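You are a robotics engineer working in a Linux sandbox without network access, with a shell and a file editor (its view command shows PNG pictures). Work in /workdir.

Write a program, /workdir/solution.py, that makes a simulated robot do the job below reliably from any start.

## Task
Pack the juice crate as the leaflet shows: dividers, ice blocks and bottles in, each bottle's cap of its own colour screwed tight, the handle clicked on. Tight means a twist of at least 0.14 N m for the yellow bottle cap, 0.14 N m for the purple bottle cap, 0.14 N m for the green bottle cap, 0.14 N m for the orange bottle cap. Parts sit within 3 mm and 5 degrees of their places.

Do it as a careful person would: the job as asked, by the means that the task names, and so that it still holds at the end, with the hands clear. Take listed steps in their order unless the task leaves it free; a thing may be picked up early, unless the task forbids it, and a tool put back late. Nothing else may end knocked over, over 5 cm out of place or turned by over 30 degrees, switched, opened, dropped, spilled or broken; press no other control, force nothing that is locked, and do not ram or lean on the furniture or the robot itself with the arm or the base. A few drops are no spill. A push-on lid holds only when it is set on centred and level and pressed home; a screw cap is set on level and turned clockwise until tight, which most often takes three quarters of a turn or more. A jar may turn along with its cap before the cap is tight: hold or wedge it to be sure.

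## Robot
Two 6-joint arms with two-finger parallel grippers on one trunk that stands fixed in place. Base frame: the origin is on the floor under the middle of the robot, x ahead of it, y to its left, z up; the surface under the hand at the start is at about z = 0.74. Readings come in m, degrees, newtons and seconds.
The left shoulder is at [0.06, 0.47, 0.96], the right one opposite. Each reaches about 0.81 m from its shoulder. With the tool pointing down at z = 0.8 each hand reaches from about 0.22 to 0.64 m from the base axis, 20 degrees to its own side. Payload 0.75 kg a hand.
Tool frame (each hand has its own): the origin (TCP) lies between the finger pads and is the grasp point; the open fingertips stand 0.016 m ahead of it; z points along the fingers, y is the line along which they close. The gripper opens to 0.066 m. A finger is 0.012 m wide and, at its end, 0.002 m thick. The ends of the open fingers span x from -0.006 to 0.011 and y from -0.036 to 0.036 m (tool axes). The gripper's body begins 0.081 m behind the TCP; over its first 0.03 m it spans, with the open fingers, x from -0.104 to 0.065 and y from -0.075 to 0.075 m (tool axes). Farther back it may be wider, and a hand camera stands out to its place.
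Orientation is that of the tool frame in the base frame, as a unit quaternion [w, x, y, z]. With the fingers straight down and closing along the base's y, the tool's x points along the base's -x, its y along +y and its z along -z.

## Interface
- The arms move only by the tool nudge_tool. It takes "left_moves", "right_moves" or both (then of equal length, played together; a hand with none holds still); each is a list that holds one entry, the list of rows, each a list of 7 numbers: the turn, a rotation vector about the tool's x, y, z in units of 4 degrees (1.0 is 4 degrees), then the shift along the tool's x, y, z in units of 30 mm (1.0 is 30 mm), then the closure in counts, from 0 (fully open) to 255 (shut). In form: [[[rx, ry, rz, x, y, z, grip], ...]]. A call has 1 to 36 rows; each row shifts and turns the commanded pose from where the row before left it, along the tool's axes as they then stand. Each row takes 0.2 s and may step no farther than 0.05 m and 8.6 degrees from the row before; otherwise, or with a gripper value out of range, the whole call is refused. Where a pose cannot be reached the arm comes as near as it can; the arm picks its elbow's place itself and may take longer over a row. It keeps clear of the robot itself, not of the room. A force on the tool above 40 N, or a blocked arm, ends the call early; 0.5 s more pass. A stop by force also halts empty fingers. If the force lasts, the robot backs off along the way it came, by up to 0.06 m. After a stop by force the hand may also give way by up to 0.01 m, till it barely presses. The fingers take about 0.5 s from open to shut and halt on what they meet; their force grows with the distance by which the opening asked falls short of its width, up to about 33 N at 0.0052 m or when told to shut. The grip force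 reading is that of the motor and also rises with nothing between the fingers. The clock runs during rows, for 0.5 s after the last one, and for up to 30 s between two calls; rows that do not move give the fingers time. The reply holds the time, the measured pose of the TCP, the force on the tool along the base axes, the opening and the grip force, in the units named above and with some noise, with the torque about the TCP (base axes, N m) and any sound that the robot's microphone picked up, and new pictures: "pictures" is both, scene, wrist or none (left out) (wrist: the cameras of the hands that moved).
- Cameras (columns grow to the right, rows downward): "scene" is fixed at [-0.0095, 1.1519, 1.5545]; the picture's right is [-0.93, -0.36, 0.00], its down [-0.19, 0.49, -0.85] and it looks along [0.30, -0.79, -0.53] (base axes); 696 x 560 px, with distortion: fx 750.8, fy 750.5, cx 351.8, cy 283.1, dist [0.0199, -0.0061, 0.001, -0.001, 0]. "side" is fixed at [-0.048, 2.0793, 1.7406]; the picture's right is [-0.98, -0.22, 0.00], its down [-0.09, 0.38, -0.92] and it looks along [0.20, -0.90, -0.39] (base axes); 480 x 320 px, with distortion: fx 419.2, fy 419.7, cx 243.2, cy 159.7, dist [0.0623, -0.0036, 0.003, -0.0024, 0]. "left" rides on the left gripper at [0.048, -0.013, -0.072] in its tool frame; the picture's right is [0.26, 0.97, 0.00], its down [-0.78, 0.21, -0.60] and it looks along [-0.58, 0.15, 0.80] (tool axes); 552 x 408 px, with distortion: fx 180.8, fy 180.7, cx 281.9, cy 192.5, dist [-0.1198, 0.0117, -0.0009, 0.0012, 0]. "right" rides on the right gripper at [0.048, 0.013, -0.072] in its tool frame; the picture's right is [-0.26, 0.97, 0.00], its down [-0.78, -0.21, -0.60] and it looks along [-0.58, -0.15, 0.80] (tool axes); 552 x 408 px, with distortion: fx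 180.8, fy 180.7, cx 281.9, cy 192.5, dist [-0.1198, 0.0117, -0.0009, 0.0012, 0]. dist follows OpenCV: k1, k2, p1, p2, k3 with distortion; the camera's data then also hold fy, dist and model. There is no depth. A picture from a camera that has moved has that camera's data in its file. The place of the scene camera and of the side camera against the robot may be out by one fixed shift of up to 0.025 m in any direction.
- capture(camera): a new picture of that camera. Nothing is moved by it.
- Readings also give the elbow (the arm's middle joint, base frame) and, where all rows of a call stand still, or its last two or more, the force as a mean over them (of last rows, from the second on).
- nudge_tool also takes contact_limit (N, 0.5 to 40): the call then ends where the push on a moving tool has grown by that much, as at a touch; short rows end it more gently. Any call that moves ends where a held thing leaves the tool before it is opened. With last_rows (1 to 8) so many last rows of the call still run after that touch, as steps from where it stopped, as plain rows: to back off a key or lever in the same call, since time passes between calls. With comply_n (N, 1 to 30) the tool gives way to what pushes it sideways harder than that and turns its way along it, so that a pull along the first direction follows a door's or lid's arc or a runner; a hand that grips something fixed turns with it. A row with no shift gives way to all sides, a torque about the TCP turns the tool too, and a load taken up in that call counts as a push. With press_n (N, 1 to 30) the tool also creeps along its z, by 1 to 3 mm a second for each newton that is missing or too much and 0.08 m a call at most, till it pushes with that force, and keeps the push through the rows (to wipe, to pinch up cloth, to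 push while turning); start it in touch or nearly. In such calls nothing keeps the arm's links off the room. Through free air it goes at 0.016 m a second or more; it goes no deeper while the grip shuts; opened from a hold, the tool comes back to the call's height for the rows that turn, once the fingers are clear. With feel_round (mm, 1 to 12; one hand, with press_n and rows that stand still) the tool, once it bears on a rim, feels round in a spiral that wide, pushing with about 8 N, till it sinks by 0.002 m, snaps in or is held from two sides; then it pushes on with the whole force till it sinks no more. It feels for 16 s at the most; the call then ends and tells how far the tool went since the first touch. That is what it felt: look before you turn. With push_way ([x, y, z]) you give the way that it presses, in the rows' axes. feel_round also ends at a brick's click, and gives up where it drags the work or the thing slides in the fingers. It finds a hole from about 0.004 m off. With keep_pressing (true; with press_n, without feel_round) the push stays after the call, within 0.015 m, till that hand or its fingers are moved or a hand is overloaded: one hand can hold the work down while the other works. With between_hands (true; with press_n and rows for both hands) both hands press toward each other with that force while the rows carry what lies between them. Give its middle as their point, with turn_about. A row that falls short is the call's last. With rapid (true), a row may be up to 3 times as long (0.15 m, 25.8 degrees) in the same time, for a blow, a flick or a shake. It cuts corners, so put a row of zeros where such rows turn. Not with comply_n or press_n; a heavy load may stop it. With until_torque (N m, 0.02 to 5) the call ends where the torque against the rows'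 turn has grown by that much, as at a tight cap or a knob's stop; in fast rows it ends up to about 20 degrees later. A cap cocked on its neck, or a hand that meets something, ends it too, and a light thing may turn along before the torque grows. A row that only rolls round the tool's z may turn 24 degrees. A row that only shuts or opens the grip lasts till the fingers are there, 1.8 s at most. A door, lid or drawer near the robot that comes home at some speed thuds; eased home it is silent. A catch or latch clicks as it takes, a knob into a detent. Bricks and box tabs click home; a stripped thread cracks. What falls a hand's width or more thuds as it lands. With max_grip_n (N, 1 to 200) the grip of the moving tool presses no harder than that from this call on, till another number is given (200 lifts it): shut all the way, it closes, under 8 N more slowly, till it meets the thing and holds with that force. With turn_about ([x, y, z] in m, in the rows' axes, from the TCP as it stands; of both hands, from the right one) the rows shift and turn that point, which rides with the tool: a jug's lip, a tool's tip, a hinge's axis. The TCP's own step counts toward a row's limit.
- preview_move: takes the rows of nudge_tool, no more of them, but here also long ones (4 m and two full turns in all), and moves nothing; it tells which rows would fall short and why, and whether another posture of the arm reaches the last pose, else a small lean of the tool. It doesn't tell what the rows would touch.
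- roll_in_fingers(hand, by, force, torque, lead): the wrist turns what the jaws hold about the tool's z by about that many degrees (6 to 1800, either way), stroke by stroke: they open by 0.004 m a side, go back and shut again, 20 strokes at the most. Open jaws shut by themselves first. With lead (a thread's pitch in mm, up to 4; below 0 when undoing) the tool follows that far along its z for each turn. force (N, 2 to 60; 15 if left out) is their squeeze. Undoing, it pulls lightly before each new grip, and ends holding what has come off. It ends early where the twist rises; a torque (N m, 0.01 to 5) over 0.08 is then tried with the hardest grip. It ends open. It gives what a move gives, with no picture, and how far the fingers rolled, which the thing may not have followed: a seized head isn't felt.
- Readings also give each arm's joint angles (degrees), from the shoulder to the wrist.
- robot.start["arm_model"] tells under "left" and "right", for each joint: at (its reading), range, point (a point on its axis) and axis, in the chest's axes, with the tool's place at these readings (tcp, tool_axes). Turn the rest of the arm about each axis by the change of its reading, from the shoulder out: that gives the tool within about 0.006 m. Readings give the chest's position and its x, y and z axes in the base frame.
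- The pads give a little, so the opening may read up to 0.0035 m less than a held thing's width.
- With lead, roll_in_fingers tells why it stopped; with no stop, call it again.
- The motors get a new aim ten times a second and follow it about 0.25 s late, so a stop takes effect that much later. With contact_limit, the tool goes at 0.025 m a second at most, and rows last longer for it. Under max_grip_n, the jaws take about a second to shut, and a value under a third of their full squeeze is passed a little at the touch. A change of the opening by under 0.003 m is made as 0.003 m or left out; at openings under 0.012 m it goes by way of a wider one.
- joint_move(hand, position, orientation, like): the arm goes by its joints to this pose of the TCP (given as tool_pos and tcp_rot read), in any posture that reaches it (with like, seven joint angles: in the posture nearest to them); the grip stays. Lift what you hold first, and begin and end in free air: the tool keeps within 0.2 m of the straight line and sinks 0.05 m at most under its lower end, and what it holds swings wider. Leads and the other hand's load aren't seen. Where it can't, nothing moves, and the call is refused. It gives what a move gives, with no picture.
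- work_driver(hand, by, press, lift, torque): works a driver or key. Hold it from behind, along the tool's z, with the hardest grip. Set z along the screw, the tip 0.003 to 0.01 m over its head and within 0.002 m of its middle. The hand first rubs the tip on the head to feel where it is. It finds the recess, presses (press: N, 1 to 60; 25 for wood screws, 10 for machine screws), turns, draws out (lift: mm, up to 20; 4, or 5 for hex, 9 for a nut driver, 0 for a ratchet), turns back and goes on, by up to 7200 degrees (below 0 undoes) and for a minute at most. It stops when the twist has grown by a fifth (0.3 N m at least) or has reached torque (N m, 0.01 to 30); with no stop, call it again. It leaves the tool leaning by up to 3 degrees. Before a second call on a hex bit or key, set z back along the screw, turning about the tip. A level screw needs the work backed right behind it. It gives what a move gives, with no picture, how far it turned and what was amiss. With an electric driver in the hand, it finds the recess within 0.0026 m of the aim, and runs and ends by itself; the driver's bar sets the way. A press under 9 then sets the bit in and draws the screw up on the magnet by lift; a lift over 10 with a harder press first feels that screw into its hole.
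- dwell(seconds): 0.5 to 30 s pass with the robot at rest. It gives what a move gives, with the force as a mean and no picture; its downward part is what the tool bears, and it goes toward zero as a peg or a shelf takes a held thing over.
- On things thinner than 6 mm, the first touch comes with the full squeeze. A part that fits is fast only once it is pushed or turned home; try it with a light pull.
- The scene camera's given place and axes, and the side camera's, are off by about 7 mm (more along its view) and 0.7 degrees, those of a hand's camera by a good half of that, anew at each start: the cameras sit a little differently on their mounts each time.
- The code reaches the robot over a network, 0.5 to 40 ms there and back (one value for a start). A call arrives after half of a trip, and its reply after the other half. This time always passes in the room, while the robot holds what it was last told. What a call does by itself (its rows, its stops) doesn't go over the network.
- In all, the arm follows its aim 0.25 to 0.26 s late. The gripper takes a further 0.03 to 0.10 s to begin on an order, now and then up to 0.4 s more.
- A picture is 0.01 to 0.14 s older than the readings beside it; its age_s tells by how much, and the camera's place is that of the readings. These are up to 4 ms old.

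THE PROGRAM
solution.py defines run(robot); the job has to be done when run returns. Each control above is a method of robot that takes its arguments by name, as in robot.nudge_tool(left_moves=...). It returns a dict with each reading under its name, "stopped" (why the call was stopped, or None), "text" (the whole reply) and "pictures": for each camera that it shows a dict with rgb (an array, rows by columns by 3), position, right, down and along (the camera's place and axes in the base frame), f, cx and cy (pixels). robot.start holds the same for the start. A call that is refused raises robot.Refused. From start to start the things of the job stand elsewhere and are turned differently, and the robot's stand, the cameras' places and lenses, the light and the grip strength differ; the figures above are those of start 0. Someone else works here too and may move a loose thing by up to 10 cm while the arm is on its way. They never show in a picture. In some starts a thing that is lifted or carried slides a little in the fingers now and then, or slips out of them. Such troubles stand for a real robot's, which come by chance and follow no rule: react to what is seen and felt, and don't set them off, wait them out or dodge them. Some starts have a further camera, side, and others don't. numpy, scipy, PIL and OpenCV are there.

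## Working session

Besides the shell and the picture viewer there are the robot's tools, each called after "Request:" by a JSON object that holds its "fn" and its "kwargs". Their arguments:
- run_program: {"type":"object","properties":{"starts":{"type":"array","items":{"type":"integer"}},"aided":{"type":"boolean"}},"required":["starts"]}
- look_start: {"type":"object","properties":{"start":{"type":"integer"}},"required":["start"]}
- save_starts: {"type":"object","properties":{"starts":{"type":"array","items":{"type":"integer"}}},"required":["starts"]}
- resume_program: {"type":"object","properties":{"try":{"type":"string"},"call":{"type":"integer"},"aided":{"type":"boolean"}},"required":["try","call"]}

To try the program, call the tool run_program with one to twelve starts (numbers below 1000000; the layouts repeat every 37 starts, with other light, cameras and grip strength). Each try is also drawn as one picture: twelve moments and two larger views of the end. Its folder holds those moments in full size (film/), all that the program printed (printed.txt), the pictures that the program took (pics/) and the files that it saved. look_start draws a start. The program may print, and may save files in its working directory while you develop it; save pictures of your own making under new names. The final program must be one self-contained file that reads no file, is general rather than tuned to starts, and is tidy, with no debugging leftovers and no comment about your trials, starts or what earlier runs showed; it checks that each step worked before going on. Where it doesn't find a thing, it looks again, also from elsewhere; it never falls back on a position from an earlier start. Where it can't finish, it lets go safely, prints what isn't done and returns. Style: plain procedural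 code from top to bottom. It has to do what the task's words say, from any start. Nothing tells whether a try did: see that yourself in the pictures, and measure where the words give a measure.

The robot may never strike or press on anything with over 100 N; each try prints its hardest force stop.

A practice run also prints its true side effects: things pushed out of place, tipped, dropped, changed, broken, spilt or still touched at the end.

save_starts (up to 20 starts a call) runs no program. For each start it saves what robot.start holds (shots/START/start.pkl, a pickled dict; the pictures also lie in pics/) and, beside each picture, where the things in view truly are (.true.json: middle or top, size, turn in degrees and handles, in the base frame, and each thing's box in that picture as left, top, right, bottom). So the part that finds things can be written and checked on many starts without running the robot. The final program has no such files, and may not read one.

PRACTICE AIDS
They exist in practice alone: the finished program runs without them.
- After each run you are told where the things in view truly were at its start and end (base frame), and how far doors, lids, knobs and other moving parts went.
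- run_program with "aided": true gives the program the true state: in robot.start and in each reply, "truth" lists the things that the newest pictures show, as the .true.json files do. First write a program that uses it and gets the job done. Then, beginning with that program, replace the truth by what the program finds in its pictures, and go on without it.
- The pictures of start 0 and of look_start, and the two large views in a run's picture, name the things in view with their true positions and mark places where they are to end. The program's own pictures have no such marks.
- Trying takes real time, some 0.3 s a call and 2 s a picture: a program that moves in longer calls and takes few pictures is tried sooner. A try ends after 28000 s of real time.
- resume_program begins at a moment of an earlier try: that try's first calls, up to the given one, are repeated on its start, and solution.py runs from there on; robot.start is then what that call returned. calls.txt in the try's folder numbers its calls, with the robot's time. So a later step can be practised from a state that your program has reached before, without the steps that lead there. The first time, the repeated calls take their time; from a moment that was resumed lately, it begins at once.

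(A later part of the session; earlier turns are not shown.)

```bash
cd /workdir/dev; cat src/50_plan.py
```

```text
# ---------------------------------------------------------------- keeping clear

STAND_CORNER = (0.19, 0.85)    # the x of the front and the z of the top of the robot's stand


def lattice(xs, ys, zs):
    return np.stack(np.meshgrid(xs, ys, zs), -1).reshape(-1, 3) * 1e-3


HAND_BODY = np.vstack([lattice((-34, 0, 34), np.linspace(-78, 78, 9), [-67]),
                       lattice((48, 68), (-30, 0, 30), (-63, -95)),
                       lattice((-55, -82, -110), (-34, 0, 34), (-85, -150)),
                       lattice((-42, 42), (-42, 42), (-160, -240))])


def hand_points(opening):
    """Points all over a hand, in the tool's frame."""
    points = [HAND_BODY]
    for z in (16, 8, 0, -9, -18, -27, -36, -45, -55):
        back, front, inner, outer = [np.interp(z, (-55, -36, 16), ends)
                                     for ends in ((-27, -21, -1.5), (26, 18, 8), (7, 5, 0), (26, 25, 2))]
        ys = opening * 500 + np.linspace(inner, outer, 2 + (z < -10))
        points.append(lattice((back, (back + front) / 2, front), np.r_[-ys, ys], [z]))
    return np.vstack(points)


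def block_gaps(thing, points):
    """For each of a thing's upright blocks, how far points lie beside it and over it."""
    frame, blocks = upright(thing['pose'], thing['pose'][2, 3]), np.array(thing['blocks']) * 1e-3
    if tilt_of(thing['pose']) > 20:
        body = apply(thing['pose'], outline(thing))
        middle, size, yaw = cv2.minAreaRect(body[:, :2].astype(np.float32))
        frame, blocks = standing(*middle, yaw, 0), [(0, 0, size[0] / 2, size[1] / 2, 0, body[:, 2].max())]
    local = apply(inverse(frame), points)
    for x, y, half_length, half_width, radius, top in blocks:
        along = np.abs(local[..., 0] - x) - half_length + radius
        across = np.abs(local[..., 1] - y) - half_width + radius
        aside = np.hypot(np.maximum(along, 0), np.maximum(across, 0)) + np.minimum(np.maximum(along, across), 0)
        yield aside - radius, local[..., 2] - top


def gap_to(thing, points):
    """How far each set of points stays from a thing."""
    return np.min([np.maximum(aside, over).min(-1) for aside, over in block_gaps(thing, points)], 0)


def stand_gap(points):
    """How far each set of points stays from the robot's stand."""
    return np.max(points[..., ::2] - STAND_CORNER, -1).min(-1)


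def leaflet_gap(points):
    """How far each set of points stays from the space behind the parts, where the leaflet may lean."""
    depth = np.interp(points[..., 1], GRID[0, :, 1], WORLD['depth'])
    return (depth + 0.45 * (points[..., 2] - TABLE) - points[..., 0]).min(-1)


def inland(points):
    """How far each set of points stays inside the part of the table that is known to be there."""
    right, left = WORLD['sides']
    return np.min([points[..., 0] - WORLD['edge'] - 0.02, points[..., 1] - right, left - points[..., 1]], 0).min(-1)


def obstacles(without=None):
    """The things that stand about, but for one and all that rides on it."""
    return [thing for thing in known() if 'joints' not in lineage(thing)[-1] and not rides_on(thing, without)]


def zone(where):
    """A patch of the table that a hand will need."""
    return dict(kind='zone', pose=standing(*where[:2, 3], 0), blocks=[(0, 0, 85, 85, 85, 100)])


def can_set_aside(thing):
    return thing['parent'] is None and thing['kind'] not in ('crate', 'rack')


def caps_beside(thing, where):
    """Caps that would lie so close to the crate at a pose that they could not be taken once it is full."""
    return [cap for cap in obstacles(thing) if thing['kind'] == 'crate' and cap['kind'] == 'cap' and not is_lost(cap)
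            and gap_to(dict(thing, pose=where), cap['pose'][None, :3, 3]) < 0.06]


def top_of(thing):
    return apply(thing['pose'], thing['shape']['points'])[:, 2].max()


def crowding(points, things):
    """The cost of having sets of points among things, and for each set the things that would have to go first."""
    cost = (4 * ramp(leaflet_gap(points), 0, -0.02) + 2 * ramp(stand_gap(points), 0.02, 0)
            + np.where((leaflet_gap(points) < -0.035) | (stand_gap(points) < -0.002), np.inf, 0))
    blockers = [[] for _ in points]
    for thing in things:
        gap = gap_to(thing, points) - 0.004 * (thing['kind'] == 'crate')
        if can_set_aside(thing):
            cost += 1.5 * ramp(gap, 0.02, 0.005) + 4 * (gap < 0.005)
            for i in np.flatnonzero(gap < 0.005):
                blockers[i].append(thing)
        else:
            cost += ramp(gap, 0.008, 0.001) + np.where(gap < 0.001, np.inf, 0)
    return cost, blockers


def within_reach(hand, tools):
    """Tool poses, drawn in toward the shoulder as far as the arm needs."""
    tools = np.array(tools)
    wrists = tools[:, :3, 3] - HAND_LENGTH * tools[:, :3, 2] - hand['shoulder']
    allowed = np.sqrt(np.maximum(0.596 ** 2 - wrists[:, 2] ** 2, 0.01))
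    excess = np.maximum(np.linalg.norm(wrists[:, :2], axis=1) - allowed, 0)
    tools[:, :2, 3] -= unit(wrists[:, :2]) * excess[:, None]
    return tools


def lifted_clear(tools, points, margin):
    """Tool poses, each raised till the hand's points pass over the table and the things by a margin."""
    swept = carried(tools, points)
    lifts = [(margin - over - 2 * np.maximum(aside - margin, 0)).max(1)
             for thing in obstacles() for aside, over in block_gaps(thing, swept)]
    lifts = np.max([*lifts, TABLE + 0.025 - swept[..., 2].min(1), np.zeros(len(tools))], 0)
    return [raised(tool, lifts[max(i - 1, 0):i + 2].max()) for i, tool in enumerate(tools)]


def drop_risk(load):
    """How much harm a slip would do at each step of a way: from high up, on to a thing, or off the table."""
    height = load[..., 2].min(1) - TABLE
    beside = np.min([aside.min(1) for thing in obstacles() for aside, _ in block_gaps(thing, load)], 0)
    return 2 * height + 0.5 * ramp(beside, 0.03, 0) + (0.1 + 3 * height) * ramp(inland(load), 0.07, -0.02)


def route(hand, goal):
    """A way to a tool pose that keeps well clear. What the hand holds goes low, and round things if it can."""
    start, held = hand['pose'], hand['held']
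    load = apply(held['local'], outline(held)) if held else np.zeros((0, 3))
    points = np.vstack([hand_points(max(hand['width'], hand['opening'])), load])
    sideways = np.cross(goal[:3, 3] - start[:3, 3], UP)
    now = np.clip(arm_joints(hand, start), LOWEST, HIGHEST)
    best, best_cost = None, np.inf
    for spins, bow, margin in product((0, -1, 1), (0, -0.15, 0.15, -0.35, 0.35) if held else (0,), (0.028, 0.06)):
        course = np.array([start] + line(start, goal, 0.02, spins))
        course[:, :3, 3] += bow * np.outer(np.sin(np.linspace(0, np.pi, len(course))), sideways)
        if np.abs(np.diff(arm_joints(hand, within_reach(hand, course))[:, 5])).max() > 180:
            continue
        if held:
            course[:, 2, 3] = min(start[2, 3], goal[2, 3])
        stops = [start, *lifted_clear(course, points, margin), goal]
        tools = [tool for before, after in zip(stops, stops[1:]) if max(apart(before, after)) > 1e-3
                 for tool in line(before, after, 0.025)]
        tools = within_reach(hand, tools or [goal])
        joints = np.vstack([now, arm_joints(hand, tools)])
        if np.any((joints < LOWEST - 6) | (joints > HIGHEST + 6)) or np.abs(np.diff(joints, axis=0)).max() > 50:
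            continue
        swept = carried(tools, points)
        gaps = np.min([*(gap_to(thing, swept) for thing in obstacles()), stand_gap(swept) + 0.015], 0)
        cost = np.sum(0.05 + ramp(gaps, 0.028, 0) ** 2 + 30 * ramp(gaps, 0.006, -0.01)
                      + ramp(leaflet_gap(swept), 0.01, -0.03) + (drop_risk(carried(tools, load)) if held else 0))
        if cost < best_cost:
            best, best_cost = tools, cost
    if best is None:
        raise Trouble('the %s arm finds no way' % hand['name'])
    return list(best)


# ---------------------------------------------------------------- choosing how to take a thing

PAD = np.array([0.003, 0, 0.0095])
HOVER = 0.045
ALL_ROUND, LENGTHWISE, CROSSWISE = range(0, 360, 15), (0, 180), (90, 270)

# For each kind: where the pads may take it (mm), the headings of the tool, the width there (mm), and a cost.
HOLDS = dict(
    crate=[((x, y, 54), LENGTHWISE, 10, abs(x) / 60) for x in (-62, -45, -12, 0, 12, 45, 62) for y in (-59.6, 59.6)]
    + [((x, y, 54), CROSSWISE, 10, 1.5) for x in (-88.2, 88.2) for y in (-34, 34)]
    + [((x, 0, 57), LENGTHWISE, 27.6, 1.5) for x in (-108, 108)],
    short=[((x, 0, 49), LENGTHWISE, 5.1, abs(x) / 20) for x in (-26, -12, 12, 26)],
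    long=[((x, 0, 49), LENGTHWISE, 5.1, abs(x) / 20) for x in (-10, 0, 10)],
    ice=[((0, 0, 80), LENGTHWISE + CROSSWISE, 47, 0)],
    bottle=[((0, 0, 114), ALL_ROUND, 32, 0), ((0, 0, 75), LENGTHWISE + CROSSWISE, 48, 3)],
    cap=[((0, 0, 10.5), ALL_ROUND, 39.2, 0)],
    handle=[((x, 0, 117), LENGTHWISE, 21.6, abs(x) / 10) for x in (-15, 0, 15)]
    + [((x, 0, 65), CROSSWISE, 19.6, 8) for x in (-104, 104)])


def holds_of(thing):
    """The ways to take a thing: the tool's pose in the thing's frame, the width between the pads, and a cost."""
    tilts = {tilt: (tilt / 30) ** 2 for tilt in (0, 10, 20, 30, 38, 45, 51)}
    if has_fallen(thing):
        tilts = {side * tilt: 0 for side in (-1, 1) for tilt in (0, 20, 39, 45, 51, 70, 90)}
    holds = [dict(tool=pose(np.array(point) * 1e-3, pointing(heading, tilt)) @ pose(-PAD), width=width * 1e-3,
                  cost=cost + tilts[tilt] + 6 * (has_fallen(thing) and headings is ALL_ROUND))
             for point, headings, width, cost in HOLDS[thing['kind']] for heading in headings for tilt in tilts]
    points = open_hands([hold['tool'] for hold in holds], holds, 0.008)
    inside = [np.all(points @ solid['normals'].T < solid['offsets'] + 0.001, -1).any(1) for solid in thing['shape']['solids']]
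    return [hold for hold, meets in zip(holds, np.any(inside, 0)) if not meets]


def open_hands(tools, holds, room):
    """The points of a hand at each of these holds, with its fingers open by room a side."""
    hands = {width: hand_points(min(width + 2 * room, OPENING)) for width in {hold['width'] for hold in holds}}
    return np.array([apply(tool, hands[hold['width']]) for tool, hold in zip(tools, holds)])


def hand_cost(tools, holds, room, things):
    """The cost of a hand at each of these holds, and what is in its way. It shuns poses at which it has failed."""
    points = open_hands(tools, holds, room)
    cost, blockers = crowding(points, things)
    for failure in WORLD['failures']:
        cost += 3 * ramp(np.linalg.norm(carried(tools, HAND_BODY) - apply(failure, HAND_BODY), axis=2).max(1), 0.12, 0.04)
    return cost + np.where(points[..., 2].min(1) < TABLE + 0.0015, np.inf, 0), blockers


def headroom(thing, target):
    """How far over its target a thing clears all that stands near."""
    body = apply(target, outline(thing)) * (1, 1, 0)
    tops = [top_of(other) for other in obstacles(thing) if gap_to(other, body) < 0.03]
    return max(max(tops, default=0) + 0.015 - target[2, 3], 0.03)


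def best_plan(thing, targets, costs=None, start=None):
    """The best hand, hold and target for bringing a thing to one of the targets, or None."""
    holds = holds_of(thing)
    tools = np.array([hold['tool'] for hold in holds])
    picks = (thing['pose'] if start is None else start) @ tools
    taking, in_way = hand_cost(picks, holds, 0.008, obstacles(thing) if start is None else [])
    taking += [hold['cost'] for hold in holds]
    best = dict(cost=np.inf)
    for target, extra in zip(targets, np.zeros(len(targets)) if costs is None else costs):
        places, rise = target @ tools, headroom(thing, target)
        for hand in HANDS.values():
            cost = (taking + extra + effort(hand, picks) + effort(hand, places)
                    + (effort(hand, raised(picks, HOVER)) + effort(hand, raised(places, rise))) / 4)
            chosen = np.flatnonzero(cost < best['cost'])
            if len(chosen):
                leaving, beside = hand_cost(places[chosen], [holds[i] for i in chosen], 0.004, obstacles(thing))
                i = np.argmin(cost[chosen] + leaving)
                if cost[chosen[i]] + leaving[i] < best['cost']:
                    best = dict(cost=cost[chosen[i]] + leaving[i], hand=hand, hold=holds[chosen[i]], target=target,
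                                blockers=in_way[chosen[i]] + beside[i])
    return best if 'hand' in best else None


def best_target(hand, targets, costs=0):
    """The best of the targets for what a hand holds, as it holds it."""
    tools = np.array(targets).reshape(-1, 4, 4) @ inverse(hand['held']['local'])
    crowded, blockers = crowding(carried(tools, hand_points(hand['width'] + 0.008)), obstacles())
    costs = costs + effort(hand, tools) + crowded + [np.inf if things else 0 for things in blockers]
    if not np.isfinite(costs).any():
        raise Trouble('there is no place for the %s' % hand['held']['name'])
    return targets[costs.argmin()]


def free_spots(thing, avoid=(), stance=np.eye(4)):
    """Poses on the table where a thing stands, or has another stance, free and within easy reach, with their costs."""
    plan = GRID[::3, ::3].reshape(-1, 2)
    plan = plan[(inland(plan[:, None]) > 0) & (plan[:, 0] < 0.58)]
    shoulders = np.array([hand['shoulder'][:2] for hand in HANDS.values()])
    distances = np.linalg.norm(plan[:, None] - shoulders, axis=2)
    body = np.unique(np.round(apply(stance, outline(thing)) * (100, 100, 0)) / 100, axis=0)
    vacated = [dict(other, pose=other['home']) for other in known() if other['kind'] == 'rack' and other['home'] is not None]
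    things = [*obstacles(thing), *vacated, *avoid]
    spots, costs = [], []
    for yaw in yaw_of(thing['pose']) + np.arange(0, 360 if tilt_of(thing['pose']) > 8 else thing['period'], 30):
        points = apply(standing(0, 0, yaw), body) + np.c_[plan, np.zeros(len(plan))][:, None]
        gap = np.min([gap_to(other, points) - 0.04 * (other['kind'] == 'crate') for other in things], 0)
        common = (3 * ramp(gap, 0.07, 0.02) + np.where(gap < 0.015, np.inf, 0)
                  + 3 * np.linalg.norm(plan - thing['pose'][:2, 3], axis=1) + 1.5 * ramp(inland(points), 0.06, 0)
                  + np.where((inland(points) < 0) | (leaflet_gap(points) < 0.02), np.inf, 0))
        for distance in distances.T:
            cost = common + 3 * ramp(distance, 0.45, 0.6) + 3 * ramp(distance, 0.3, 0.2)
            for _ in range(3):
                i = cost.argmin()
                if np.isfinite(cost[i]):
                    spots.append(standing(*plan[i], yaw) @ stance)
                    costs.append(cost[i])
                cost[np.linalg.norm(plan - plan[i], axis=1) < 0.07] = np.inf
    return spots, costs


def aside_plan(thing, avoid):
    """The best plan for standing a thing on a free spot. If it lies so that no hand can stand it up, the plan is to
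    lay it down with its top toward a shoulder."""
    plan = best_plan(thing, *free_spots(thing, avoid))
    if plan or tilt_of(thing['pose']) < 80:
        return plan
    middle = apply(thing['pose'], outline(thing)).mean(0)
    spots, costs = free_spots(thing, avoid, inverse(standing(*middle[:2], 0)) @ thing['pose'])
    return best_plan(thing, spots, [cost + 4 * min(1 - unit(hand['shoulder'] - spot[:3, 3]) @ spot[:3, 2] for hand in HANDS.values())
                                    for spot, cost in zip(spots, costs)])


def zones_of(thing, plan):
    """The patches of the table that the hand will need for a plan."""
    return [zone(where @ plan['hold']['tool'] @ pose((0, 0, -back)))
            for where in (thing['pose'], plan['target']) for back in (0, 0.12)]


def slide_path(start, end):
    """Poses of a thing that slides over the table. It is well under way before it turns."""
    yaw = wrap(yaw_of(end) - yaw_of(start))
    shares = np.linspace(0, 1, 3 + int(max(apart(start, end)[0] / 0.015, abs(yaw) / 4)))
    return np.array([standing(*(start + share * (end - start))[:2, 3], yaw_of(start) + yaw * ramp(share, 0.2, 1))
                     for share in shares])


def best_slide(thing, part, targets, costs):
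    """The best hand, hold on a part of it, and target for sliding a thing over the table, or None."""
    holds = holds_of(part)
    tools = inverse(thing['pose']) @ part['pose'] @ np.array([hold['tool'] for hold in holds])
    own = [other for other in known() if rides_on(other, thing) and other is not part]
    taking, in_way = hand_cost(thing['pose'] @ tools, holds, 0.008, obstacles(thing) + own)
    taking += [hold['cost'] for hold in holds]
    body, best = outline(thing), dict(cost=np.inf)
    for i in np.argsort(costs):
        if costs[i] >= best['cost']:
            break
        path = slide_path(thing['pose'], targets[i])
        swept = carried(path[1:], body).reshape(1, -1, 3)
        sweeping, touched = crowding(swept, obstacles(thing))
        for hand in HANDS.values():
            cost = (costs[i] + sweeping + taking + effort(hand, path[:, None] @ tools).max(0)
                    + effort(hand, raised(path[[0, -1], None] @ tools, HOVER)).sum(0) / 4)
            for k in np.argsort(cost)[:6]:
                if cost[k] < best['cost']:
                    points = carried(path @ tools[k], hand_points(holds[k]['width'] + 0.008))
                    passing, beside = crowding(points.reshape(1, -1, 3), obstacles(thing))
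                    if cost[k] + passing[0] < best['cost']:
                        best = dict(cost=cost[k] + passing[0], hand=hand, hold=holds[k], target=targets[i],
                                    blockers=in_way[k] + touched[0] + beside[0])
    return best if 'hand' in best else None
```

```bash
cd /workdir/dev; cat src/60_moves.py
```

```text
# ---------------------------------------------------------------- looking while at work

SLIDING = spread((0, 2, 0), (1.5, 0, 1.5))
IN_HAND = SLIDING + spread((0.6, 0, 0.8), (0, 0.3, 0))


def observe(hand, reply=None, subject=None):
    """Take in a picture, and look in it for whatever is no longer where it was. The subject is measured afresh."""
    reply = reply or nudge(hand, rest(1), True)
    subject = subject and lineage(subject)[-1]
    if subject:
        loosen(subject, TUMBLED / 9 if has_fallen(subject) else LOOSE)
    view = view_of(hand, reply)
    covariance, errors = WORLD['covariance'].copy(), [other['errors'].copy() for other in HANDS.values()]
    places = [thing['local'] for thing in THINGS.values()]
    measure(view)
    gone = [thing for thing in loose_parts() if not is_lost(thing)
            and (missed(thing) or thing is subject and thing['expected'] > 12 and not seen(thing))]
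    if gone:
        note('gone', [(thing['name'], '%.2f %.2f %.0f' % (thing['support'], thing['filled'], thing['expected'])) for thing in gone])
        WORLD['covariance'] = covariance
        for other, earlier in zip(HANDS.values(), errors):
            other['errors'] = earlier
        for thing, place in zip(THINGS.values(), places):
            thing.update(local=place, lost=thing['lost'] or any(thing is other for other in gone))
        refresh()
        view = view_of(hand, reply)
        measure(view)
    for thing in loose_parts():
        if is_lost(thing) and detect(thing, [view]):
            measure(view)
            widen_depth(thing)
    if hand['held'] and not other_hand(hand)['watching']:
        recheck_hold(hand, view)
    return view


def in_hand(hand, covariance, where):
    """How a thing at a pose may shift and turn, for a covariance about the pads."""
    return respread(covariance, inverse(hand['pose'] @ pose(PAD)) @ where)


def recheck_hold(hand, view):
    """See whether what a hand holds has slid in the fingers."""
    thing = hand['held']
    starts = [raised(thing['pose'], -drop) for drop in ((0.002,) if thing['support'] > 0.7 else (0.002, 0.008, 0.015))]
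    best = second_opinion(thing, view, starts, in_hand(hand, SLIDING * 9, thing['pose']))
    distance, angle = apart(best['pose'], thing['pose'])
    if best['sharpness'] > max(thing['sharpness'] + 0.07, 0.5) and (distance > 0.0015 or angle > 2):
        note('SLID', thing['name'], thing['sharpness'], best['sharpness'], twist_of(inverse(thing['pose']) @ best['pose']) * ([57.3] * 3 + [1e3] * 3))
        thing['local'] = inverse(hand['pose']) @ best['pose']
        loosen(thing, in_hand(hand, SLIDING, thing['pose']))
        refresh()
        measure(view)


def other_hand(hand):
    return next(other for other in HANDS.values() if other is not hand)


def post_watch(hand, target):
    """Bring the other hand's camera to where it sees from the side what a hand will hold at a pose."""
    watcher, thing = other_hand(hand), hand['held']
    body = apply(target, outline(thing))
    middle = (body.mean(0) + body[np.linalg.norm(body - watcher['shoulder'], axis=1).argmin()]) / 2
    middle[2] = max(target[2, 3] - 0.02, TABLE + 0.05)
    tools = np.array([pose(middle, pointing(heading, tilt)) @ pose((-0.045, 0, -distance))
                      for heading in ALL_ROUND for tilt in (45, 55, 65) for distance in (0.12, 0.15, 0.18)])
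    points = carried(tools, hand_points(OPENING))
    busy = np.vstack([body, apply(hand['pose'], hand_points(OPENING)), apply(tool_for(thing, target), HAND_BODY)])
    gaps = np.min([*(gap_to(other, points) for other in obstacles()), leaflet_gap(points) + 0.04,
                   stand_gap(points), points[..., 0].min(1) - 0.07,
                   [np.linalg.norm(some[:, None] - busy, axis=2).min() - 0.03 for some in points]], 0)
    costs = (effort(watcher, tools) + np.where(gaps < 0.025, np.inf, 0) + 10 * np.linalg.norm(tools[:, :3, 3] - middle, axis=1)
             + 6 * (1 - np.abs(tools[:, :3, 2] @ hand['pose'][:3, 1]))
             + 20 * np.maximum(hand['side'] * (carried(tools, HAND_BODY)[..., 1].mean(1) - middle[1]) + 0.08, 0))
    for i in np.flatnonzero(np.isfinite(costs)):
        eye = apply(tools[i], watcher['mount'][:3, 3])
        costs[i] += 12 * np.mean(cast(eye, body[::3], obstacles())[0] < 1)
    note('watch', costs.min(), tools[costs.argmin()][:3, 3] * 1e3, tools[costs.argmin()][:3, 2])
    if np.isfinite(costs.min()):
        watcher['opening'] = OPENING
        travel(watcher, tools[costs.argmin()])
        watcher['watching'] = True


def observe_held(hand, reply=None):
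    """Look at what a hand holds. If the other hand is watching, it tells how the thing has slid between the pads."""
    observe(hand, reply)
    if other_hand(hand)['watching']:
        loosen(hand['held'], in_hand(hand, SLIDING * 2, hand['held']['pose']))
        observe(other_hand(hand))


def look_for(thing):
    """Look for a thing that is lost, first from near where it was."""
    places = [(hand, lookout(hand, *place)) for hand in HANDS.values() if not hand['held'] for place in LOOKOUTS]
    if thing['pose'] is not None:
        places.sort(key=lambda place: np.linalg.norm(apply(place[1], (-0.05, 0, 0.25)) - thing['pose'][:3, 3]))
    views = []
    for hand, tool in places:
        if not is_lost(thing):
            return
        clear_the_way(hand)
        views.append(observe(hand, travel(hand, tool, True)))
    if is_lost(thing) and detect(thing, views):
        widen_depth(thing)


def search(thing):
    look_for(lineage(thing)[-1])
    if is_lost(thing):
        raise Trouble('the %s is nowhere to be seen' % thing['name'])


# ---------------------------------------------------------------- taking and leaving things

def move(hand, tools, picture=False, **options):
    """Follow poses, and notice if what the hand holds slips out."""
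    reply = follow(hand, tools, picture, 1, **options)
    check_hold(hand)
    return reply


def check_hold(hand):
    thing = hand['held']
    if thing and hand['width'] < hand['held_width'] - max(0.003, hand['held_width'] / 5):
        lose(thing)
        hand.update(held=None, load=0)
        note('SLIPPED', thing['name'], hand['pose'][:3, 3] * 1e3)
        raise Trouble('the %s has slipped out' % thing['name'])


def travel(hand, goal, picture=False):
    hand['watching'] = False
    reply = move(hand, route(hand, goal), picture)
    if reply['stopped']:
        note(reply['stopped'])
        raise Trouble('the %s arm was stopped on its way' % hand['name'])
    return reply


def rise(hand, height, picture=False):
    return move(hand, within_reach(hand, line(hand['pose'], raised(hand['pose'], height), 0.012)), picture)


def clear_the_way(hand):
    """Take the other hand to its own side."""
    other = other_hand(hand)
    home = lookout(other, *LOOKOUTS[-1])
    if apart(other['pose'], home)[0] > 0.05:
        travel(other, home)


def failure(tool, reason):
    """Trouble at a tool pose, which later plans are to keep away from."""
    WORLD['failures'].append(tool)
    return Trouble(reason)


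def reach_for(hand, thing, hold):
    """Bring the open fingers round a thing, once two pictures agree on where it is."""
    clear_the_way(hand)
    hand['opening'] = min(hold['width'] + 0.018, OPENING)
    planned, root = thing['pose'], lineage(thing)[-1]
    view = observe(hand, travel(hand, raised(planned @ hold['tool'], HOVER), True), thing)
    if not is_lost(thing):
        recheck_turn(thing, view)
    for _ in range(3):
        before = thing['pose']
        distance, angle = apart(planned, before)
        note('reach', thing['name'], hand['name'], 'support', thing['support'], thing['expected'], 'off', distance * 1e3, angle)
        if is_lost(thing) or distance > 0.02 or angle > 12 and thing['kind'] != 'cap':
            raise Trouble('the %s is not where it was' % thing['name'])
        height = top_of(thing) + 0.01 - (before @ hold['tool'])[2, 3] + 0.016
        above = raised(before @ hold['tool'], min(height, HOVER))
        observe(hand, move(hand, line(hand['pose'], above, 0.01), True), thing)
        if seen(thing) and apart(before, thing['pose'])[0] < 0.003:
            break
    else:
        lose(thing if seen(root) else root)
        raise failure(before @ hold['tool'], 'the %s cannot be made out' % thing['name'])
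    goal = thing['pose'] @ hold['tool']
    settle(hand, pose((*goal[:2, 3], hand['pose'][2, 3]), goal[:3, :3]), 0.003, 2)
    for height in (0.01, 0.0015):
        reply = move(hand, line(hand['pose'], raised(goal, height), 0.008), contact_limit=20)
        if reply['stopped']:
            raise failure(goal, 'the fingers have met something beside the %s' % thing['name'])
    note('down', twist_of(inverse(goal) @ hand['pose'])[3:] * 1e3)
    settle(hand, goal, 0.0015, 3)
    if apart(hand['pose'], goal)[0] > 0.006:
        raise failure(goal, 'the fingers do not come round the %s' % thing['name'])


def grip(hand, thing, hold):
    """Shut the fingers on a thing, and give the thing's pose as the pads have squared it."""
    set_grip(hand, 0)
    note('grip', hand['width'] * 1e3, twist_of(inverse(thing['pose'] @ hold['tool']) @ hand['pose'])[3:] * 1e3)
    if not -0.0045 < hand['width'] - hold['width'] < 0.003 or hand['width'] < 0.0015:
        set_grip(hand, min(hold['width'] + 0.018, OPENING))
        raise failure(hand['pose'], 'the fingers have missed the %s' % thing['name'])
    hand['held_width'] = hand['width']
    off = twist_of(inverse(thing['pose'] @ hold['tool']) @ hand['pose']) * (0, 1, 0, 1, 0, 1)
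    return hand['pose'] @ inverse(hold['tool'] @ twisted(off))


def take(hand, thing, hold):
    """Pick a thing up and see how it sits in the fingers."""
    reach_for(hand, thing, hold)
    where = grip(hand, thing, hold)
    covariance = in_hand(hand, IN_HAND, where) + spread((0, 0, 3 * (thing['kind'] == 'bottle')), 0)
    put(thing, where, hand, covariance, in_hand(hand, SLIDING / 4, where) + covariance / 50)
    hand.update(held=thing, load=thing['mass'])
    observe(hand, rise(hand, 0.03, True))
    note('lifted', thing['support'], thing['expected'], twist_of(hold['tool'] @ thing['local']) * ([57.3] * 3 + [1e3] * 3))


def tool_for(thing, where):
    """The tool pose that has a held thing at a pose."""
    return where @ inverse(thing['local'])


def let_go(hand, where, parent, covariance, wander=RESTING):
    """Open the fingers, leave the held thing at a pose, draw back and look."""
    thing = hand['held']
    hand.update(held=None, load=0)
    set_grip(hand, min(hand['held_width'] + 0.009, OPENING))
    put(thing, where, parent, covariance, wander)
    return observe(hand, rise(hand, HOVER, True))


def put_down(hand, target):
    thing = hand['held']
    observe(hand, travel(hand, raised(tool_for(thing, target), 0.025), True))
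    move(hand, line(hand['pose'], raised(tool_for(thing, target), -0.002), 0.005), contact_limit=12)
    note('put down', thing['name'], (thing['pose'][:3, 3] - target[:3, 3]) * 1e3, tilt_of(thing['pose']))
    if tilt_of(target) < 8:
        let_go(hand, upright(thing['pose']), None, LOOSE)
    else:
        let_go(hand, thing['pose'], None, TUMBLED / 4)


def set_aside(thing, avoid=(), depth=0):
    """Bring a thing to a free spot that is within easy reach."""
    for _ in range(4):
        search(thing)
        plan = aside_plan(thing, avoid)
        if plan is None or depth > 2:
            break
        note('aside', thing['name'], plan['hand']['name'], plan['cost'], plan['target'][:2, 3], [b['name'] for b in plan['blockers']])
        if not plan['blockers']:
            take(plan['hand'], thing, plan['hold'])
            return put_down(plan['hand'], plan['target'])
        set_aside(plan['blockers'][0], [*avoid, *zones_of(thing, plan)], depth + 1)
    raise Trouble('there is no way to set the %s aside' % thing['name'])


def slide(thing, part, targets, costs):
    """Draw a thing over the table, by a part of it, to the best of the targets."""
    for _ in range(8):
        plan = best_slide(thing, part, targets, costs)
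        if plan is None:
            break
        hand, target = plan['hand'], plan['target']
        note('slide', thing['name'], hand['name'], plan['cost'], target[:2, 3], yaw_of(thing['pose']), yaw_of(target), [b['name'] for b in plan['blockers']])
        blockers = plan['blockers'] + caps_beside(thing, target)
        if blockers:
            targets, costs = [target], [0]
            path = slide_path(thing['pose'], target)[::-2]
            tool = inverse(thing['pose']) @ part['pose'] @ plan['hold']['tool']
            set_aside(blockers[0], [dict(thing, pose=step) for step in path] + [zone(step @ tool) for step in path])
            continue
        reach_for(hand, part, plan['hold'])
        if thing['home'] is None:
            thing['home'] = thing['pose']
        tool = inverse(grip(hand, part, plan['hold']) @ inverse(part['pose']) @ thing['pose']) @ hand['pose']
        move(hand, list(raised(slide_path(thing['pose'], target)[1:] @ tool, 0.001)))
        put(thing, upright(hand['pose'] @ inverse(tool)), None, LOOSE * 4)
        set_grip(hand, plan['hold']['width'] + 0.012)
        observe(hand, rise(hand, HOVER, True))
        note('slid', (thing['pose'][:2, 3] - target[:2, 3]) * 1e3, wrap(yaw_of(thing['pose']) - yaw_of(target)), thing['support'])
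        return
    raise Trouble('there is no way to move the %s' % thing['name'])
```

```bash
cd /workdir/dev; cat src/70_job.py src/80_run.py src/99_dev.py
```

```text
# ---------------------------------------------------------------- the job

# For each kind, in millimetres: the height over its seat at which it enters, how well it is to be lined up there, and
# how far over and beside its seat it may seem to rest. Last, after how many misses the other hand comes to watch.
FITS = dict(short=(58, 1.2, 3, 2, 3), long=(58, 1.2, 3, 2, 3), slot=(15.5, 1.2, 4, 3, 3), ice=(58, 2, 3.5, 1.5, 1),
            bottle=(58, 2, 3.5, 3.5, 1), cap=(8.6, 1.2, 3, 1.5, 3), handle=(14, 1.2, 7, 4, 0))


def crate_effort(where):
    """How awkward the work is with the crate at a pose. It is easiest close by, with a long side to the robot."""
    tools = np.array([[where @ pose((x, y, 0.155), pointing(heading, 0)) for heading in range(0, 360, 90)]
                      for x, y in CELLS.values()])
    screwing = np.min([effort(hand, tools).min(1) for hand in HANDS.values()], 0).sum()
    return (screwing + 60 * max(where[0, 3] - 0.35, 0) + (abs(where[1, 3] - 0.01) / 0.015) ** 2
            + min(abs(wrap(yaw_of(where) - 82, 180)) / 18, 1.7) ** 2)


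def crate_places(width):
    """Poses for the crate, well on the table and up to a width from the middle."""
    corners = lattice((-93, 93), (-65, 65), [0])
    places = [standing(x, 0.01 + y, yaw_of(THINGS['crate']['pose']) + change) for x in np.arange(0.29, 0.45, 0.015)
              for y in np.linspace(-width, width, 7) for change in range(-120, 121, 15)]
    return [place for place in places if apply(place, corners)[:, 0].min() > WORLD['edge'] + 0.005]


def bring_crate_near():
    """Draw the crate to where both hands can work on it from above."""
    crate = THINGS['crate']
    search(crate)
    if crate_effort(crate['pose']) < WORLD['effort_allowed']:
        return
    targets = crate_places(0.045)
    slide(crate, crate, targets, [5 * crate_effort(target) + apart(target, crate['pose'])[1] / 20 for target in targets])
    WORLD['effort_allowed'] = min(crate_effort(crate['pose']), 12) + 4
    note('crate effort', crate_effort(crate['pose']), WORLD['edge'], crate['pose'][:2, 3] * 1e3, yaw_of(crate['pose']))


def clear_round_crate():
    """Take away caps that lie close to the crate, if need be after drawing the crate off."""
    crate = THINGS['crate']
    for cap in caps_beside(crate, crate['pose']):
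        if best_plan(cap, *free_spots(cap)) is None:
            targets = [target for target in crate_places(0.11) if not caps_beside(crate, target)]
            slide(crate, crate, targets, [np.dot(apart(target, crate['pose']), (30, 0.1)) for target in targets])
        set_aside(cap)


def bring_rack_near():
    """Draw the rack nearer, by one of its dividers, if another is out of reach."""
    rack = THINGS['rack']
    search(rack)
    dividers = [thing for thing in THINGS.values() if thing['parent'] is rack]
    shifts = np.arange(-0.105, 0.106, 0.015)
    targets = [rack['pose'] @ pose((0, shift, 0)) for shift in shifts]
    costs = 30 * np.abs(shifts) + 2 * (np.abs(shifts) > 0.001)
    for divider in dividers:
        seats = [THINGS['crate']['pose'] @ seat for seat in seats_for(divider)]
        plans = [best_plan(divider, seats, start=target @ divider['local']) for target in targets]
        costs += [plan['cost'] if plan else np.inf for plan in plans]
    if np.isfinite(costs.min()) and abs(shifts[costs.argmin()]) > 0.001:
        way = np.sign(shifts[costs.argmin()])
        nearest = max(dividers, key=lambda divider: way * divider['local'][1, 3])
        slide(rack, nearest, targets, np.where(shifts * way > 0.001, costs, np.inf))


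def return_rack(rack):
    """Push the empty rack back to its place with both fingertips."""
    for _ in range(5):
        if rack['home'] is None:
            return
        search(rack)
        shift = (inverse(rack['pose']) @ rack['home'])[1, 3]
        if abs(shift) < 0.025:
            return
        way = np.sign(shift)
        tool = pose((0, -way * 0.0623, 0.009), pointing(way * 90, 20)) @ pose((0.0015, 0, -0.016))
        start, end = (rack['pose'] @ pose((0, offset, 0)) @ tool for offset in (-way * 0.008, shift - way * 0.005))
        hand = min(HANDS.values(), key=lambda hand: np.linalg.norm(hand['shoulder'] - start[:3, 3]))
        blockers = crowding(apply(start, hand_points(OPENING))[None], obstacles(rack))[1][0]
        note('return rack', shift, [b['name'] for b in blockers])
        if blockers:
            set_aside(blockers[0], [zone(start)])
            continue
        clear_the_way(hand)
        hand['opening'] = OPENING
        observe(hand, travel(hand, raised(start, 0.03), True))
        move(hand, within_reach(hand, line(hand['pose'], start, 0.008) + line(start, end, 0.008)), contact_limit=20)
        pushed = (inverse(rack['pose']) @ hand['pose'] @ inverse(tool))[1, 3]
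        put(rack, rack['pose'] @ pose((0, way * max(way * pushed, 0), 0)), None, LOOSE * 4)
        observe(hand, move(hand, line(hand['pose'], raised(start, 0.05), 0.015), True))
    raise Trouble('the rack is not back in its place')


def plan_for(thing, base, seats):
    """A plan for bringing a thing to one of its seats on a base, after clearing what stands in the way."""
    fetched = False
    for _ in range(8):
        search(thing)
        search(base)
        if has_fallen(thing):
            set_aside(thing)
            continue
        plan = best_plan(thing, [base['pose'] @ seat for seat in seats])
        note('plan', thing['name'], plan and (plan['hand']['name'], round(plan['cost'], 1), round(180 - tilt_of(plan['hold']['tool'])), [b['name'] for b in plan['blockers']]))
        if plan and plan['blockers']:
            set_aside(plan['blockers'][0], zones_of(thing, plan))
        elif can_set_aside(thing) and not fetched and (plan is None or plan['cost'] > 5):
            set_aside(thing)
            fetched = True
        elif plan:
            return plan['hand'], plan['hold'], inverse(base['pose']) @ plan['target']
        else:
            break
    raise Trouble('there is no way to bring the %s to its place' % thing['name'])


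def misfit(thing, where):
    """How far, at most, the foot of a thing lies beside its place at a pose."""
    foot = thing['shape']['points'][thing['shape']['points'][:, 2] < 0.004]
    return np.linalg.norm((apply(thing['pose'], foot) - apply(where, foot))[:, :2], axis=1).max()


def offset(thing, base, seat):
    """How a thing lies against its seat: the turn in degrees and the shift."""
    twist = twist_of(inverse(base['pose'] @ seat) @ thing['pose'])
    return np.r_[np.degrees(twist[:3]), twist[3:]]


def line_up(hand, base, seat, height, tolerance):
    """Hold a thing at a height over its seat, till a picture shows it there."""
    thing = hand['held']
    for attempt in range(6):
        if is_lost(base):
            raise Trouble('the %s is not where it was' % base['name'])
        target = base['pose'] @ seat
        goal = raised(tool_for(thing, target), height)
        note('line up', misfit(thing, target) * 1e3, offset(thing, base, seat) * ([1] * 3 + [1e3] * 3), thing['support'], base['support'])
        if attempt and misfit(thing, target) < tolerance * (1 + attempt / 5):
            return
        if misfit(thing, target) > 0.004:
            move(hand, line(hand['pose'], raised(goal, max(hand['pose'][2, 3] - goal[2, 3], 0)), 0.01))
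        for _ in range(5):
            move(hand, line(hand['pose'], goal, 0.012))
            if misfit(thing, target) < tolerance * 0.8 and abs(goal[2, 3] - hand['pose'][2, 3]) < 0.002:
                break
        observe_held(hand)
    raise Trouble('the %s does not come into line' % thing['name'])


def lower_in(hand, base, seat):
    """Lower a thing into its seat. Where it catches, lift it and aim anew, in the end with the other hand watching."""
    thing, height = hand['held'], np.inf
    entry, tolerance, short, play = np.array(FITS['slot' if base['kind'] == 'rack' else thing['kind']][:4]) * 1e-3
    for attempt in range(9):
        outside = height > entry - 0.004
        if outside and attempt >= FITS[thing['kind']][4] and not other_hand(hand)['watching']:
            post_watch(hand, raised(base['pose'] @ seat, entry + 0.006))
            observe_held(hand)
        if outside:
            line_up(hand, base, seat, entry + 0.006, tolerance)
        goal = tool_for(thing, base['pose'] @ seat)
        first = raised(goal, entry - 0.006 if outside else height + 0.003)
        tools = line(hand['pose'], first, 0.002) + line(first, raised(goal, -0.007), 0.005)
        reply = move(hand, tools, True, touching=True, contact_limit=6 if outside else 8 + 2 * attempt)
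        loosen(lineage(base)[-1], LOOSE / 4)
        observe_held(hand, reply)
        height = offset(thing, base, seat)[5]
        note('lowered', offset(thing, base, seat) * ([1] * 3 + [1e3] * 3), hand['force'], bool(reply['stopped']), thing['support'])
        if height < short and (attempt > 4 or np.linalg.norm(offset(thing, base, seat)[3:5]) < play):
            return
    raise Trouble('the %s does not go in' % thing['name'])


def bring_over(thing, base, seats):
    """Pick a thing up and carry it over one of its seats."""
    hand, hold, seat = plan_for(thing, base, seats)
    take(hand, thing, hold)
    target = base['pose'] @ seat
    observe(hand, travel(hand, raised(tool_for(thing, target), headroom(thing, target)), True), base)
    if apart(target, base['pose'] @ seat)[0] > 0.02:
        raise Trouble('the %s is not where it was' % base['name'])
    return hand, seat


def reach_from_above(thing):
    """Bring the hand that does it most easily straight down round a thing in the crate."""
    holds = [dict(hold, tool=hold['tool'] @ pose((PAD[0], 0, 0.001))) for hold in holds_of(thing)
             if tilt_of(hold['tool']) > 179 and hold['cost'] == 0]
    tools = thing['pose'] @ np.array([hold['tool'] for hold in holds])
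    crowded = hand_cost(tools, holds, 0.009, obstacles(thing))[0]
    costs = {name: effort(hand, tools) + crowded + (arm_joints(hand, tools)[:, 5] / 60) ** 2 for name, hand in HANDS.items()}
    name = min(costs, key=lambda name: costs[name].min())
    if not np.isfinite(costs[name].min()):
        raise Trouble('the %s is out of reach' % thing['name'])
    reach_for(HANDS[name], thing, holds[costs[name].argmin()])
    return HANDS[name]


def square_up(thing, part, seat):
    """Shift and turn a thing in its cell, by a part of it, till it stands square in the middle."""
    crate = THINGS['crate']
    for attempt in range(5):
        distance, angle = apart(crate['pose'] @ seat, thing['pose'])
        note('square', thing['name'], offset(thing, crate, seat) * ([1] * 3 + [1e3] * 3), thing['support'])
        if distance < 0.0019 + 0.0002 * attempt and angle < 2.5 + 0.5 * attempt:
            return
        hand = reach_from_above(part)
        set_grip(hand, 0)
        goal = crate['pose'] @ seat @ inverse(thing['pose']) @ hand['pose']
        move(hand, line(hand['pose'], goal))
        settle(hand, goal, 0.001, 1)
        set_grip(hand, hand['width'] + 0.011)
        put(thing, crate['pose'] @ seat, crate, spread((0.3, 0.3, 2), (1.5, 1.5, 0.5)))
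        observe(hand, rise(hand, HOVER, True), part)
    raise Trouble('the %s does not stand square' % thing['name'])


def is_on(thing, seat):
    """Whether a thing is down on a seat in the crate, but for the play that it has there."""
    crate, play = THINGS['crate'], 1 if 'slot' in thing else 2
    distance, angle = apart(crate['pose'] @ seat, thing['pose'])
    return thing['parent'] is crate and not missed(thing) and distance < 0.0025 * play and angle < 4.5 * play


def put_in(thing):
    crate = THINGS['crate']
    if thing['parent'] is THINGS['rack']:
        bring_rack_near()
    hand, seat = bring_over(thing, crate, seats_for(thing))
    lower_in(hand, crate, seat)
    move(hand, [hand['pose']])
    if 'slot' in thing:
        let_go(hand, crate['pose'] @ seat, crate, spread((0.3, 0.5, 0.2), (0.4, 0.3, 1)), RESTING / 4)
    else:
        where = crate['pose'] @ upright(inverse(crate['pose']) @ thing['pose'], FLOOR)
        let_go(hand, where, crate, spread((0.5, 0.5, 2), (1, 1, 0.7)))
    note('PACKED', thing['name'], offset(thing, crate, seat) * ([1] * 3 + [1e3] * 3), thing['support'], thing['expected'])


def pack(thing):
    """Put a divider, an ice block or a bottle into the crate, unless it is there already."""
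    if thing['parent'] is not THINGS['crate'] or not any(is_on(thing, seat) for seat in seats_for(thing)):
        put_in(thing)
    seats = [seat for seat in seats_for(thing) if is_on(thing, seat)]
    if not seats:
        raise Trouble('the %s is not in its place' % thing['name'])
    if thing['kind'] == 'ice':
        square_up(thing, thing, seats[0])
    thing['seat'] = seats[0]


# ---------------------------------------------------------------- the caps

PITCH, TWIST = 3, 0.19


def set_cap_on(cap, bottle):
    """Set a cap level on the neck of its bottle."""
    hand, seat = bring_over(cap, bottle, [standing(0, 0, yaw, CAP_SET_ON) for yaw in range(0, 360, 30)])
    lower_in(hand, bottle, seat)
    move(hand, [hand['pose']])
    let_go(hand, bottle['pose'] @ seat, bottle, spread((2, 2, 0), (0.5, 0.5, 0.8)))
    note('SET ON', offset(cap, bottle, seat) * ([1] * 3 + [1e3] * 3), cap['support'])


def screw_tight(cap, bottle):
    """Turn a cap in short spells, as the hand strays over a long one. It is tight when it has come down its thread
    and the wrist has twice in a row felt the twist asked for."""
    stops = 0
    for _ in range(10):
        hand = reach_from_above(cap)
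        wrist = hand['joints'][5]
        reply = roll(hand, by=270, torque=TWIST, lead=PITCH)
        rolled = reply.get('fingers rolled', 0)
        note('rolled', rolled, reply.get('strokes'), reply['stopped'], reply.get('heard'), (hand['pose'][:3, 3] - cap['pose'][:3, 3]) * 1e3, wrist, hand['joints'][5], hand['width'])
        height = max(cap['local'][2, 3] - rolled / 360 * PITCH * 1e-3, CAP_HOME)
        put(cap, bottle['pose'] @ pose((0, 0, height)), bottle, spread((1.5, 1.5, 0), (0.3, 0.3, 2)))
        loosen(bottle, spread((0, 0, 5), (1.5, 1.5, 0)))
        rise(hand, HOVER)
        observe(hand, nudge(hand, [np.r_[UP * np.radians(wrist - hand['joints'][5]), 0, 0, 0]] + rest(1), True), cap)
        note('SCREWED', twist_of(cap['local']) * ([57.3] * 3 + [1e3] * 3), cap['support'])
        stops = 0 if 'torque' not in (reply['stopped'] or '') else stops + 1 if rolled < 50 else 1
        if stops > 1 and cap['local'][2, 3] < CAP_HOME + 0.0025:
            cap['seat'] = pose((0, 0, CAP_HOME))
            return
    raise Trouble('the %s is not tight' % cap['name'])


def close_bottle(colour):
    """A bottle turns along with its cap till it wedges in its cell. Turning it back takes next to no twist."""
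    cap, bottle = THINGS[colour + ' cap'], THINGS[colour + ' bottle']
    if cap['parent'] is not bottle:
        set_cap_on(cap, bottle)
    if cap['seat'] is None:
        screw_tight(cap, bottle)
    square_up(bottle, cap, bottle['seat'])


# ---------------------------------------------------------------- the handle

def click_on(handle):
    """Set the handle on its pegs and press it home, till it is heard to snap."""
    crate = THINGS['crate']
    hand, seat = bring_over(handle, crate, seats_for(handle))
    WORLD['snapped'] = False
    lower_in(hand, crate, seat)
    for push in (20, 26, 32, 38):
        goal = raised(tool_for(handle, crate['pose'] @ seat), -0.002 - push * 0.0006)
        reply = move(hand, line(hand['pose'], goal, 0.002), touching=True, contact_limit=push)
        note('pressed', push, hand['force'], reply['stopped'] is not None)
        if WORLD['snapped']:
            break
    move(hand, [hand['pose']])
    let_go(hand, crate['pose'] @ seat, crate, spread((0.5, 0.5, 0.2), (0.3, 0.3, 1.5)))
    note('HANDLE', WORLD['snapped'], offset(handle, crate, seat) * ([1] * 3 + [1e3] * 3), handle['support'])
    if not WORLD['snapped']:
        raise Trouble('the handle has not clicked on')


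# ---------------------------------------------------------------- from start to end

def back_off(hand):
    """Open fingers that hold nothing loose, and lift the hand from among the things."""
    if not hand['held'] and hand['opening'] == 0:
        set_grip(hand, min(hand['width'] + 0.009, OPENING))
    if hand['pose'][2, 3] < TABLE + 0.16:
        rise(hand, HOVER)


def put_away(hand):
    """Put what a hand holds back into the rack, or on a free spot of the table."""
    thing, rack = hand['held'], THINGS['rack']
    clear_the_way(hand)
    if 'slot' not in thing:
        return put_down(hand, best_target(hand, *free_spots(thing)))
    search(rack)
    target = best_target(hand, [rack['pose'] @ thing['slot'] @ standing(0, 0, yaw, 0) for yaw in (0, 180)])
    seat = inverse(rack['pose']) @ target
    observe(hand, travel(hand, raised(tool_for(thing, target), headroom(thing, target)), True), rack)
    lower_in(hand, rack, seat)
    move(hand, [hand['pose']])
    let_go(hand, rack['pose'] @ seat, rack, IN_RACK, IN_RACK / 25)


def free_hands():
    for hand in HANDS.values():
        back_off(hand)
        if hand['held']:
            put_away(hand)


def persist(step, *arguments):
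    """Do a step, with the crate at hand. Where it goes wrong, free the hands, look again, and begin it anew."""
    reason, WORLD['failures'] = None, []
    for attempt in range(6):
        try:
            if attempt:
                free_hands()
            for thing in loose_parts():
                look_for(thing)
            bring_crate_near()
            clear_round_crate()
            bring_crate_near()
            return step(*arguments)
        except (Trouble, WORLD['robot'].Refused) as trouble:
            note('TROUBLE', trouble)
            reason = trouble
    raise Trouble(reason)


def withdraw():
    """Leave the hands empty and clear, each on its own side."""
    for hand in HANDS.values():
        try:
            back_off(hand)
            if hand['held']:
                put_away(hand)
            travel(hand, lookout(hand, *LOOKOUTS[-1]))
        except (Trouble, WORLD['robot'].Refused):
            if hand['held']:
                follow(hand, line(hand['pose'], raised(hand['pose'], TABLE - hand['held']['pose'][2, 3]), 0.005), contact_limit=12)
            set_grip(hand, OPENING)
            follow(hand, line(hand['pose'], raised(hand['pose'], HOVER), 0.012))


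def run(robot):
    set_up(robot)
    steps = [('put the %s in' % thing['name'], pack, thing) for thing in THINGS.values()
             if thing['kind'] in ('short', 'long', 'ice', 'bottle')]
    steps.insert(3, ('push the rack back', return_rack, THINGS['rack']))
    steps += [('screw the %s cap tight' % colour, close_bottle, colour) for colour in JUICES]
    steps.append(('click the handle on', click_on, THINGS['handle']))
    survey()
    try:
        while steps:
            note('STEP', steps[0][0]); checkpoint(str(len(WORLD['robot'].log) - 1))
            persist(*steps[0][1:])
            steps.pop(0)
    except Trouble as trouble:
        print('Stopped, as %s. Not done: %s.' % (trouble, ', '.join(step[0] for step in steps)))
    withdraw()

# ---- development harness
import pickle, time, traceback, os
np.set_printoptions(precision=2, suppress=True, linewidth=220)
class Logged:
    def __init__(s, robot):
        s.robot = robot; s.Refused = robot.Refused; s.start = robot.start; s.log = [('start', {}, s.strip(robot.start), None)]; s.last = robot.start; s.t0 = time.time()
    def strip(s, r):
        r = dict(r)
        if r.get('pictures'): r['pictures'] = {k: dict(p, rgb=cv2.imencode('.png', p['rgb'])[1]) for k, p in r['pictures'].items() if k in ('left', 'right')}
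        return r
    def __getattr__(s, name):
        def call(**kw):
            state = snapshot()
            r = getattr(s.robot, name)(**kw); s.last = r
            s.log.append((name, kw, s.strip(r), state)); return r
        return call
def snapshot():
    return dict(hands={n: {k: np.copy(h[k]) for k in ('pose', 'errors', 'mount', 'tint', 'lead', 'joints', 'load') if k in h} for n, h in HANDS.items()},
                things={n: dict(pose=t['pose'], parent=t['parent'] and t['parent']['name'], support=t['support'], expected=t['expected'], lost=t['lost']) for n, t in THINGS.items()})
_notes = []
def note(*a):
    R = WORLD['robot']; _notes.append('%d %.0fs ' % (len(R.log) - 1, R.last['t']) + ' '.join(('%.3g' % x if isinstance(x, (float, np.floating)) else '[' + ' '.join('%.1f' % v if abs(x).max() > 1 else '%.2f' % v for v in x) + ']' if isinstance(x, np.ndarray) else str(x)) for x in a))
    open('notes.txt', 'a').write(_notes[-1] + '\n')
def checkpoint(name):
    pickle.dump((HANDS, THINGS, {k: v for k, v in WORLD.items() if k != 'robot'}), open('state_%s.pkl' % name, 'wb'))
def restore(robot, path):
    h, t, w = pickle.load(open(path, 'rb')); HANDS.update(h); THINGS.update(t); WORLD.update(w, robot=robot); take_in(robot.start)
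_follows = []; _follow = follow
def follow(hand, tools, picture=False, pause=0, touching=False, **options):
    before, lead = hand['joints'].copy(), hand['lead'].copy(); goals = arm_joints(hand, np.array(tools)); start = arm_joints(hand, hand['pose'])
    r = _follow(hand, tools, picture, pause, touching, **options)
    _follows.append(dict(hand=hand['name'], start=start, lead=lead, goals=goals, end=arm_joints(hand, hand['pose']), err=hand['pose'][:3, 3] - tools[-1][:3, 3], stopped=r['stopped'], touching=touching, limit=options.get('contact_limit'), load=hand['load'], call=len(WORLD['robot'].log) - 1))
    return r
_run = run
def run(robot):
    R = Logged(robot)
    try: _run(R)
    except Exception: print(traceback.format_exc()[-1500:])
    R.log.append(('end', {}, {}, snapshot()))
    print('calls', len(R.log), 'wall %.0f' % (time.time() - R.t0))
    pickle.dump(_follows, open('follows.pkl', 'wb'))
    pickle.dump(R.log, open('log.pkl', 'wb'))
```

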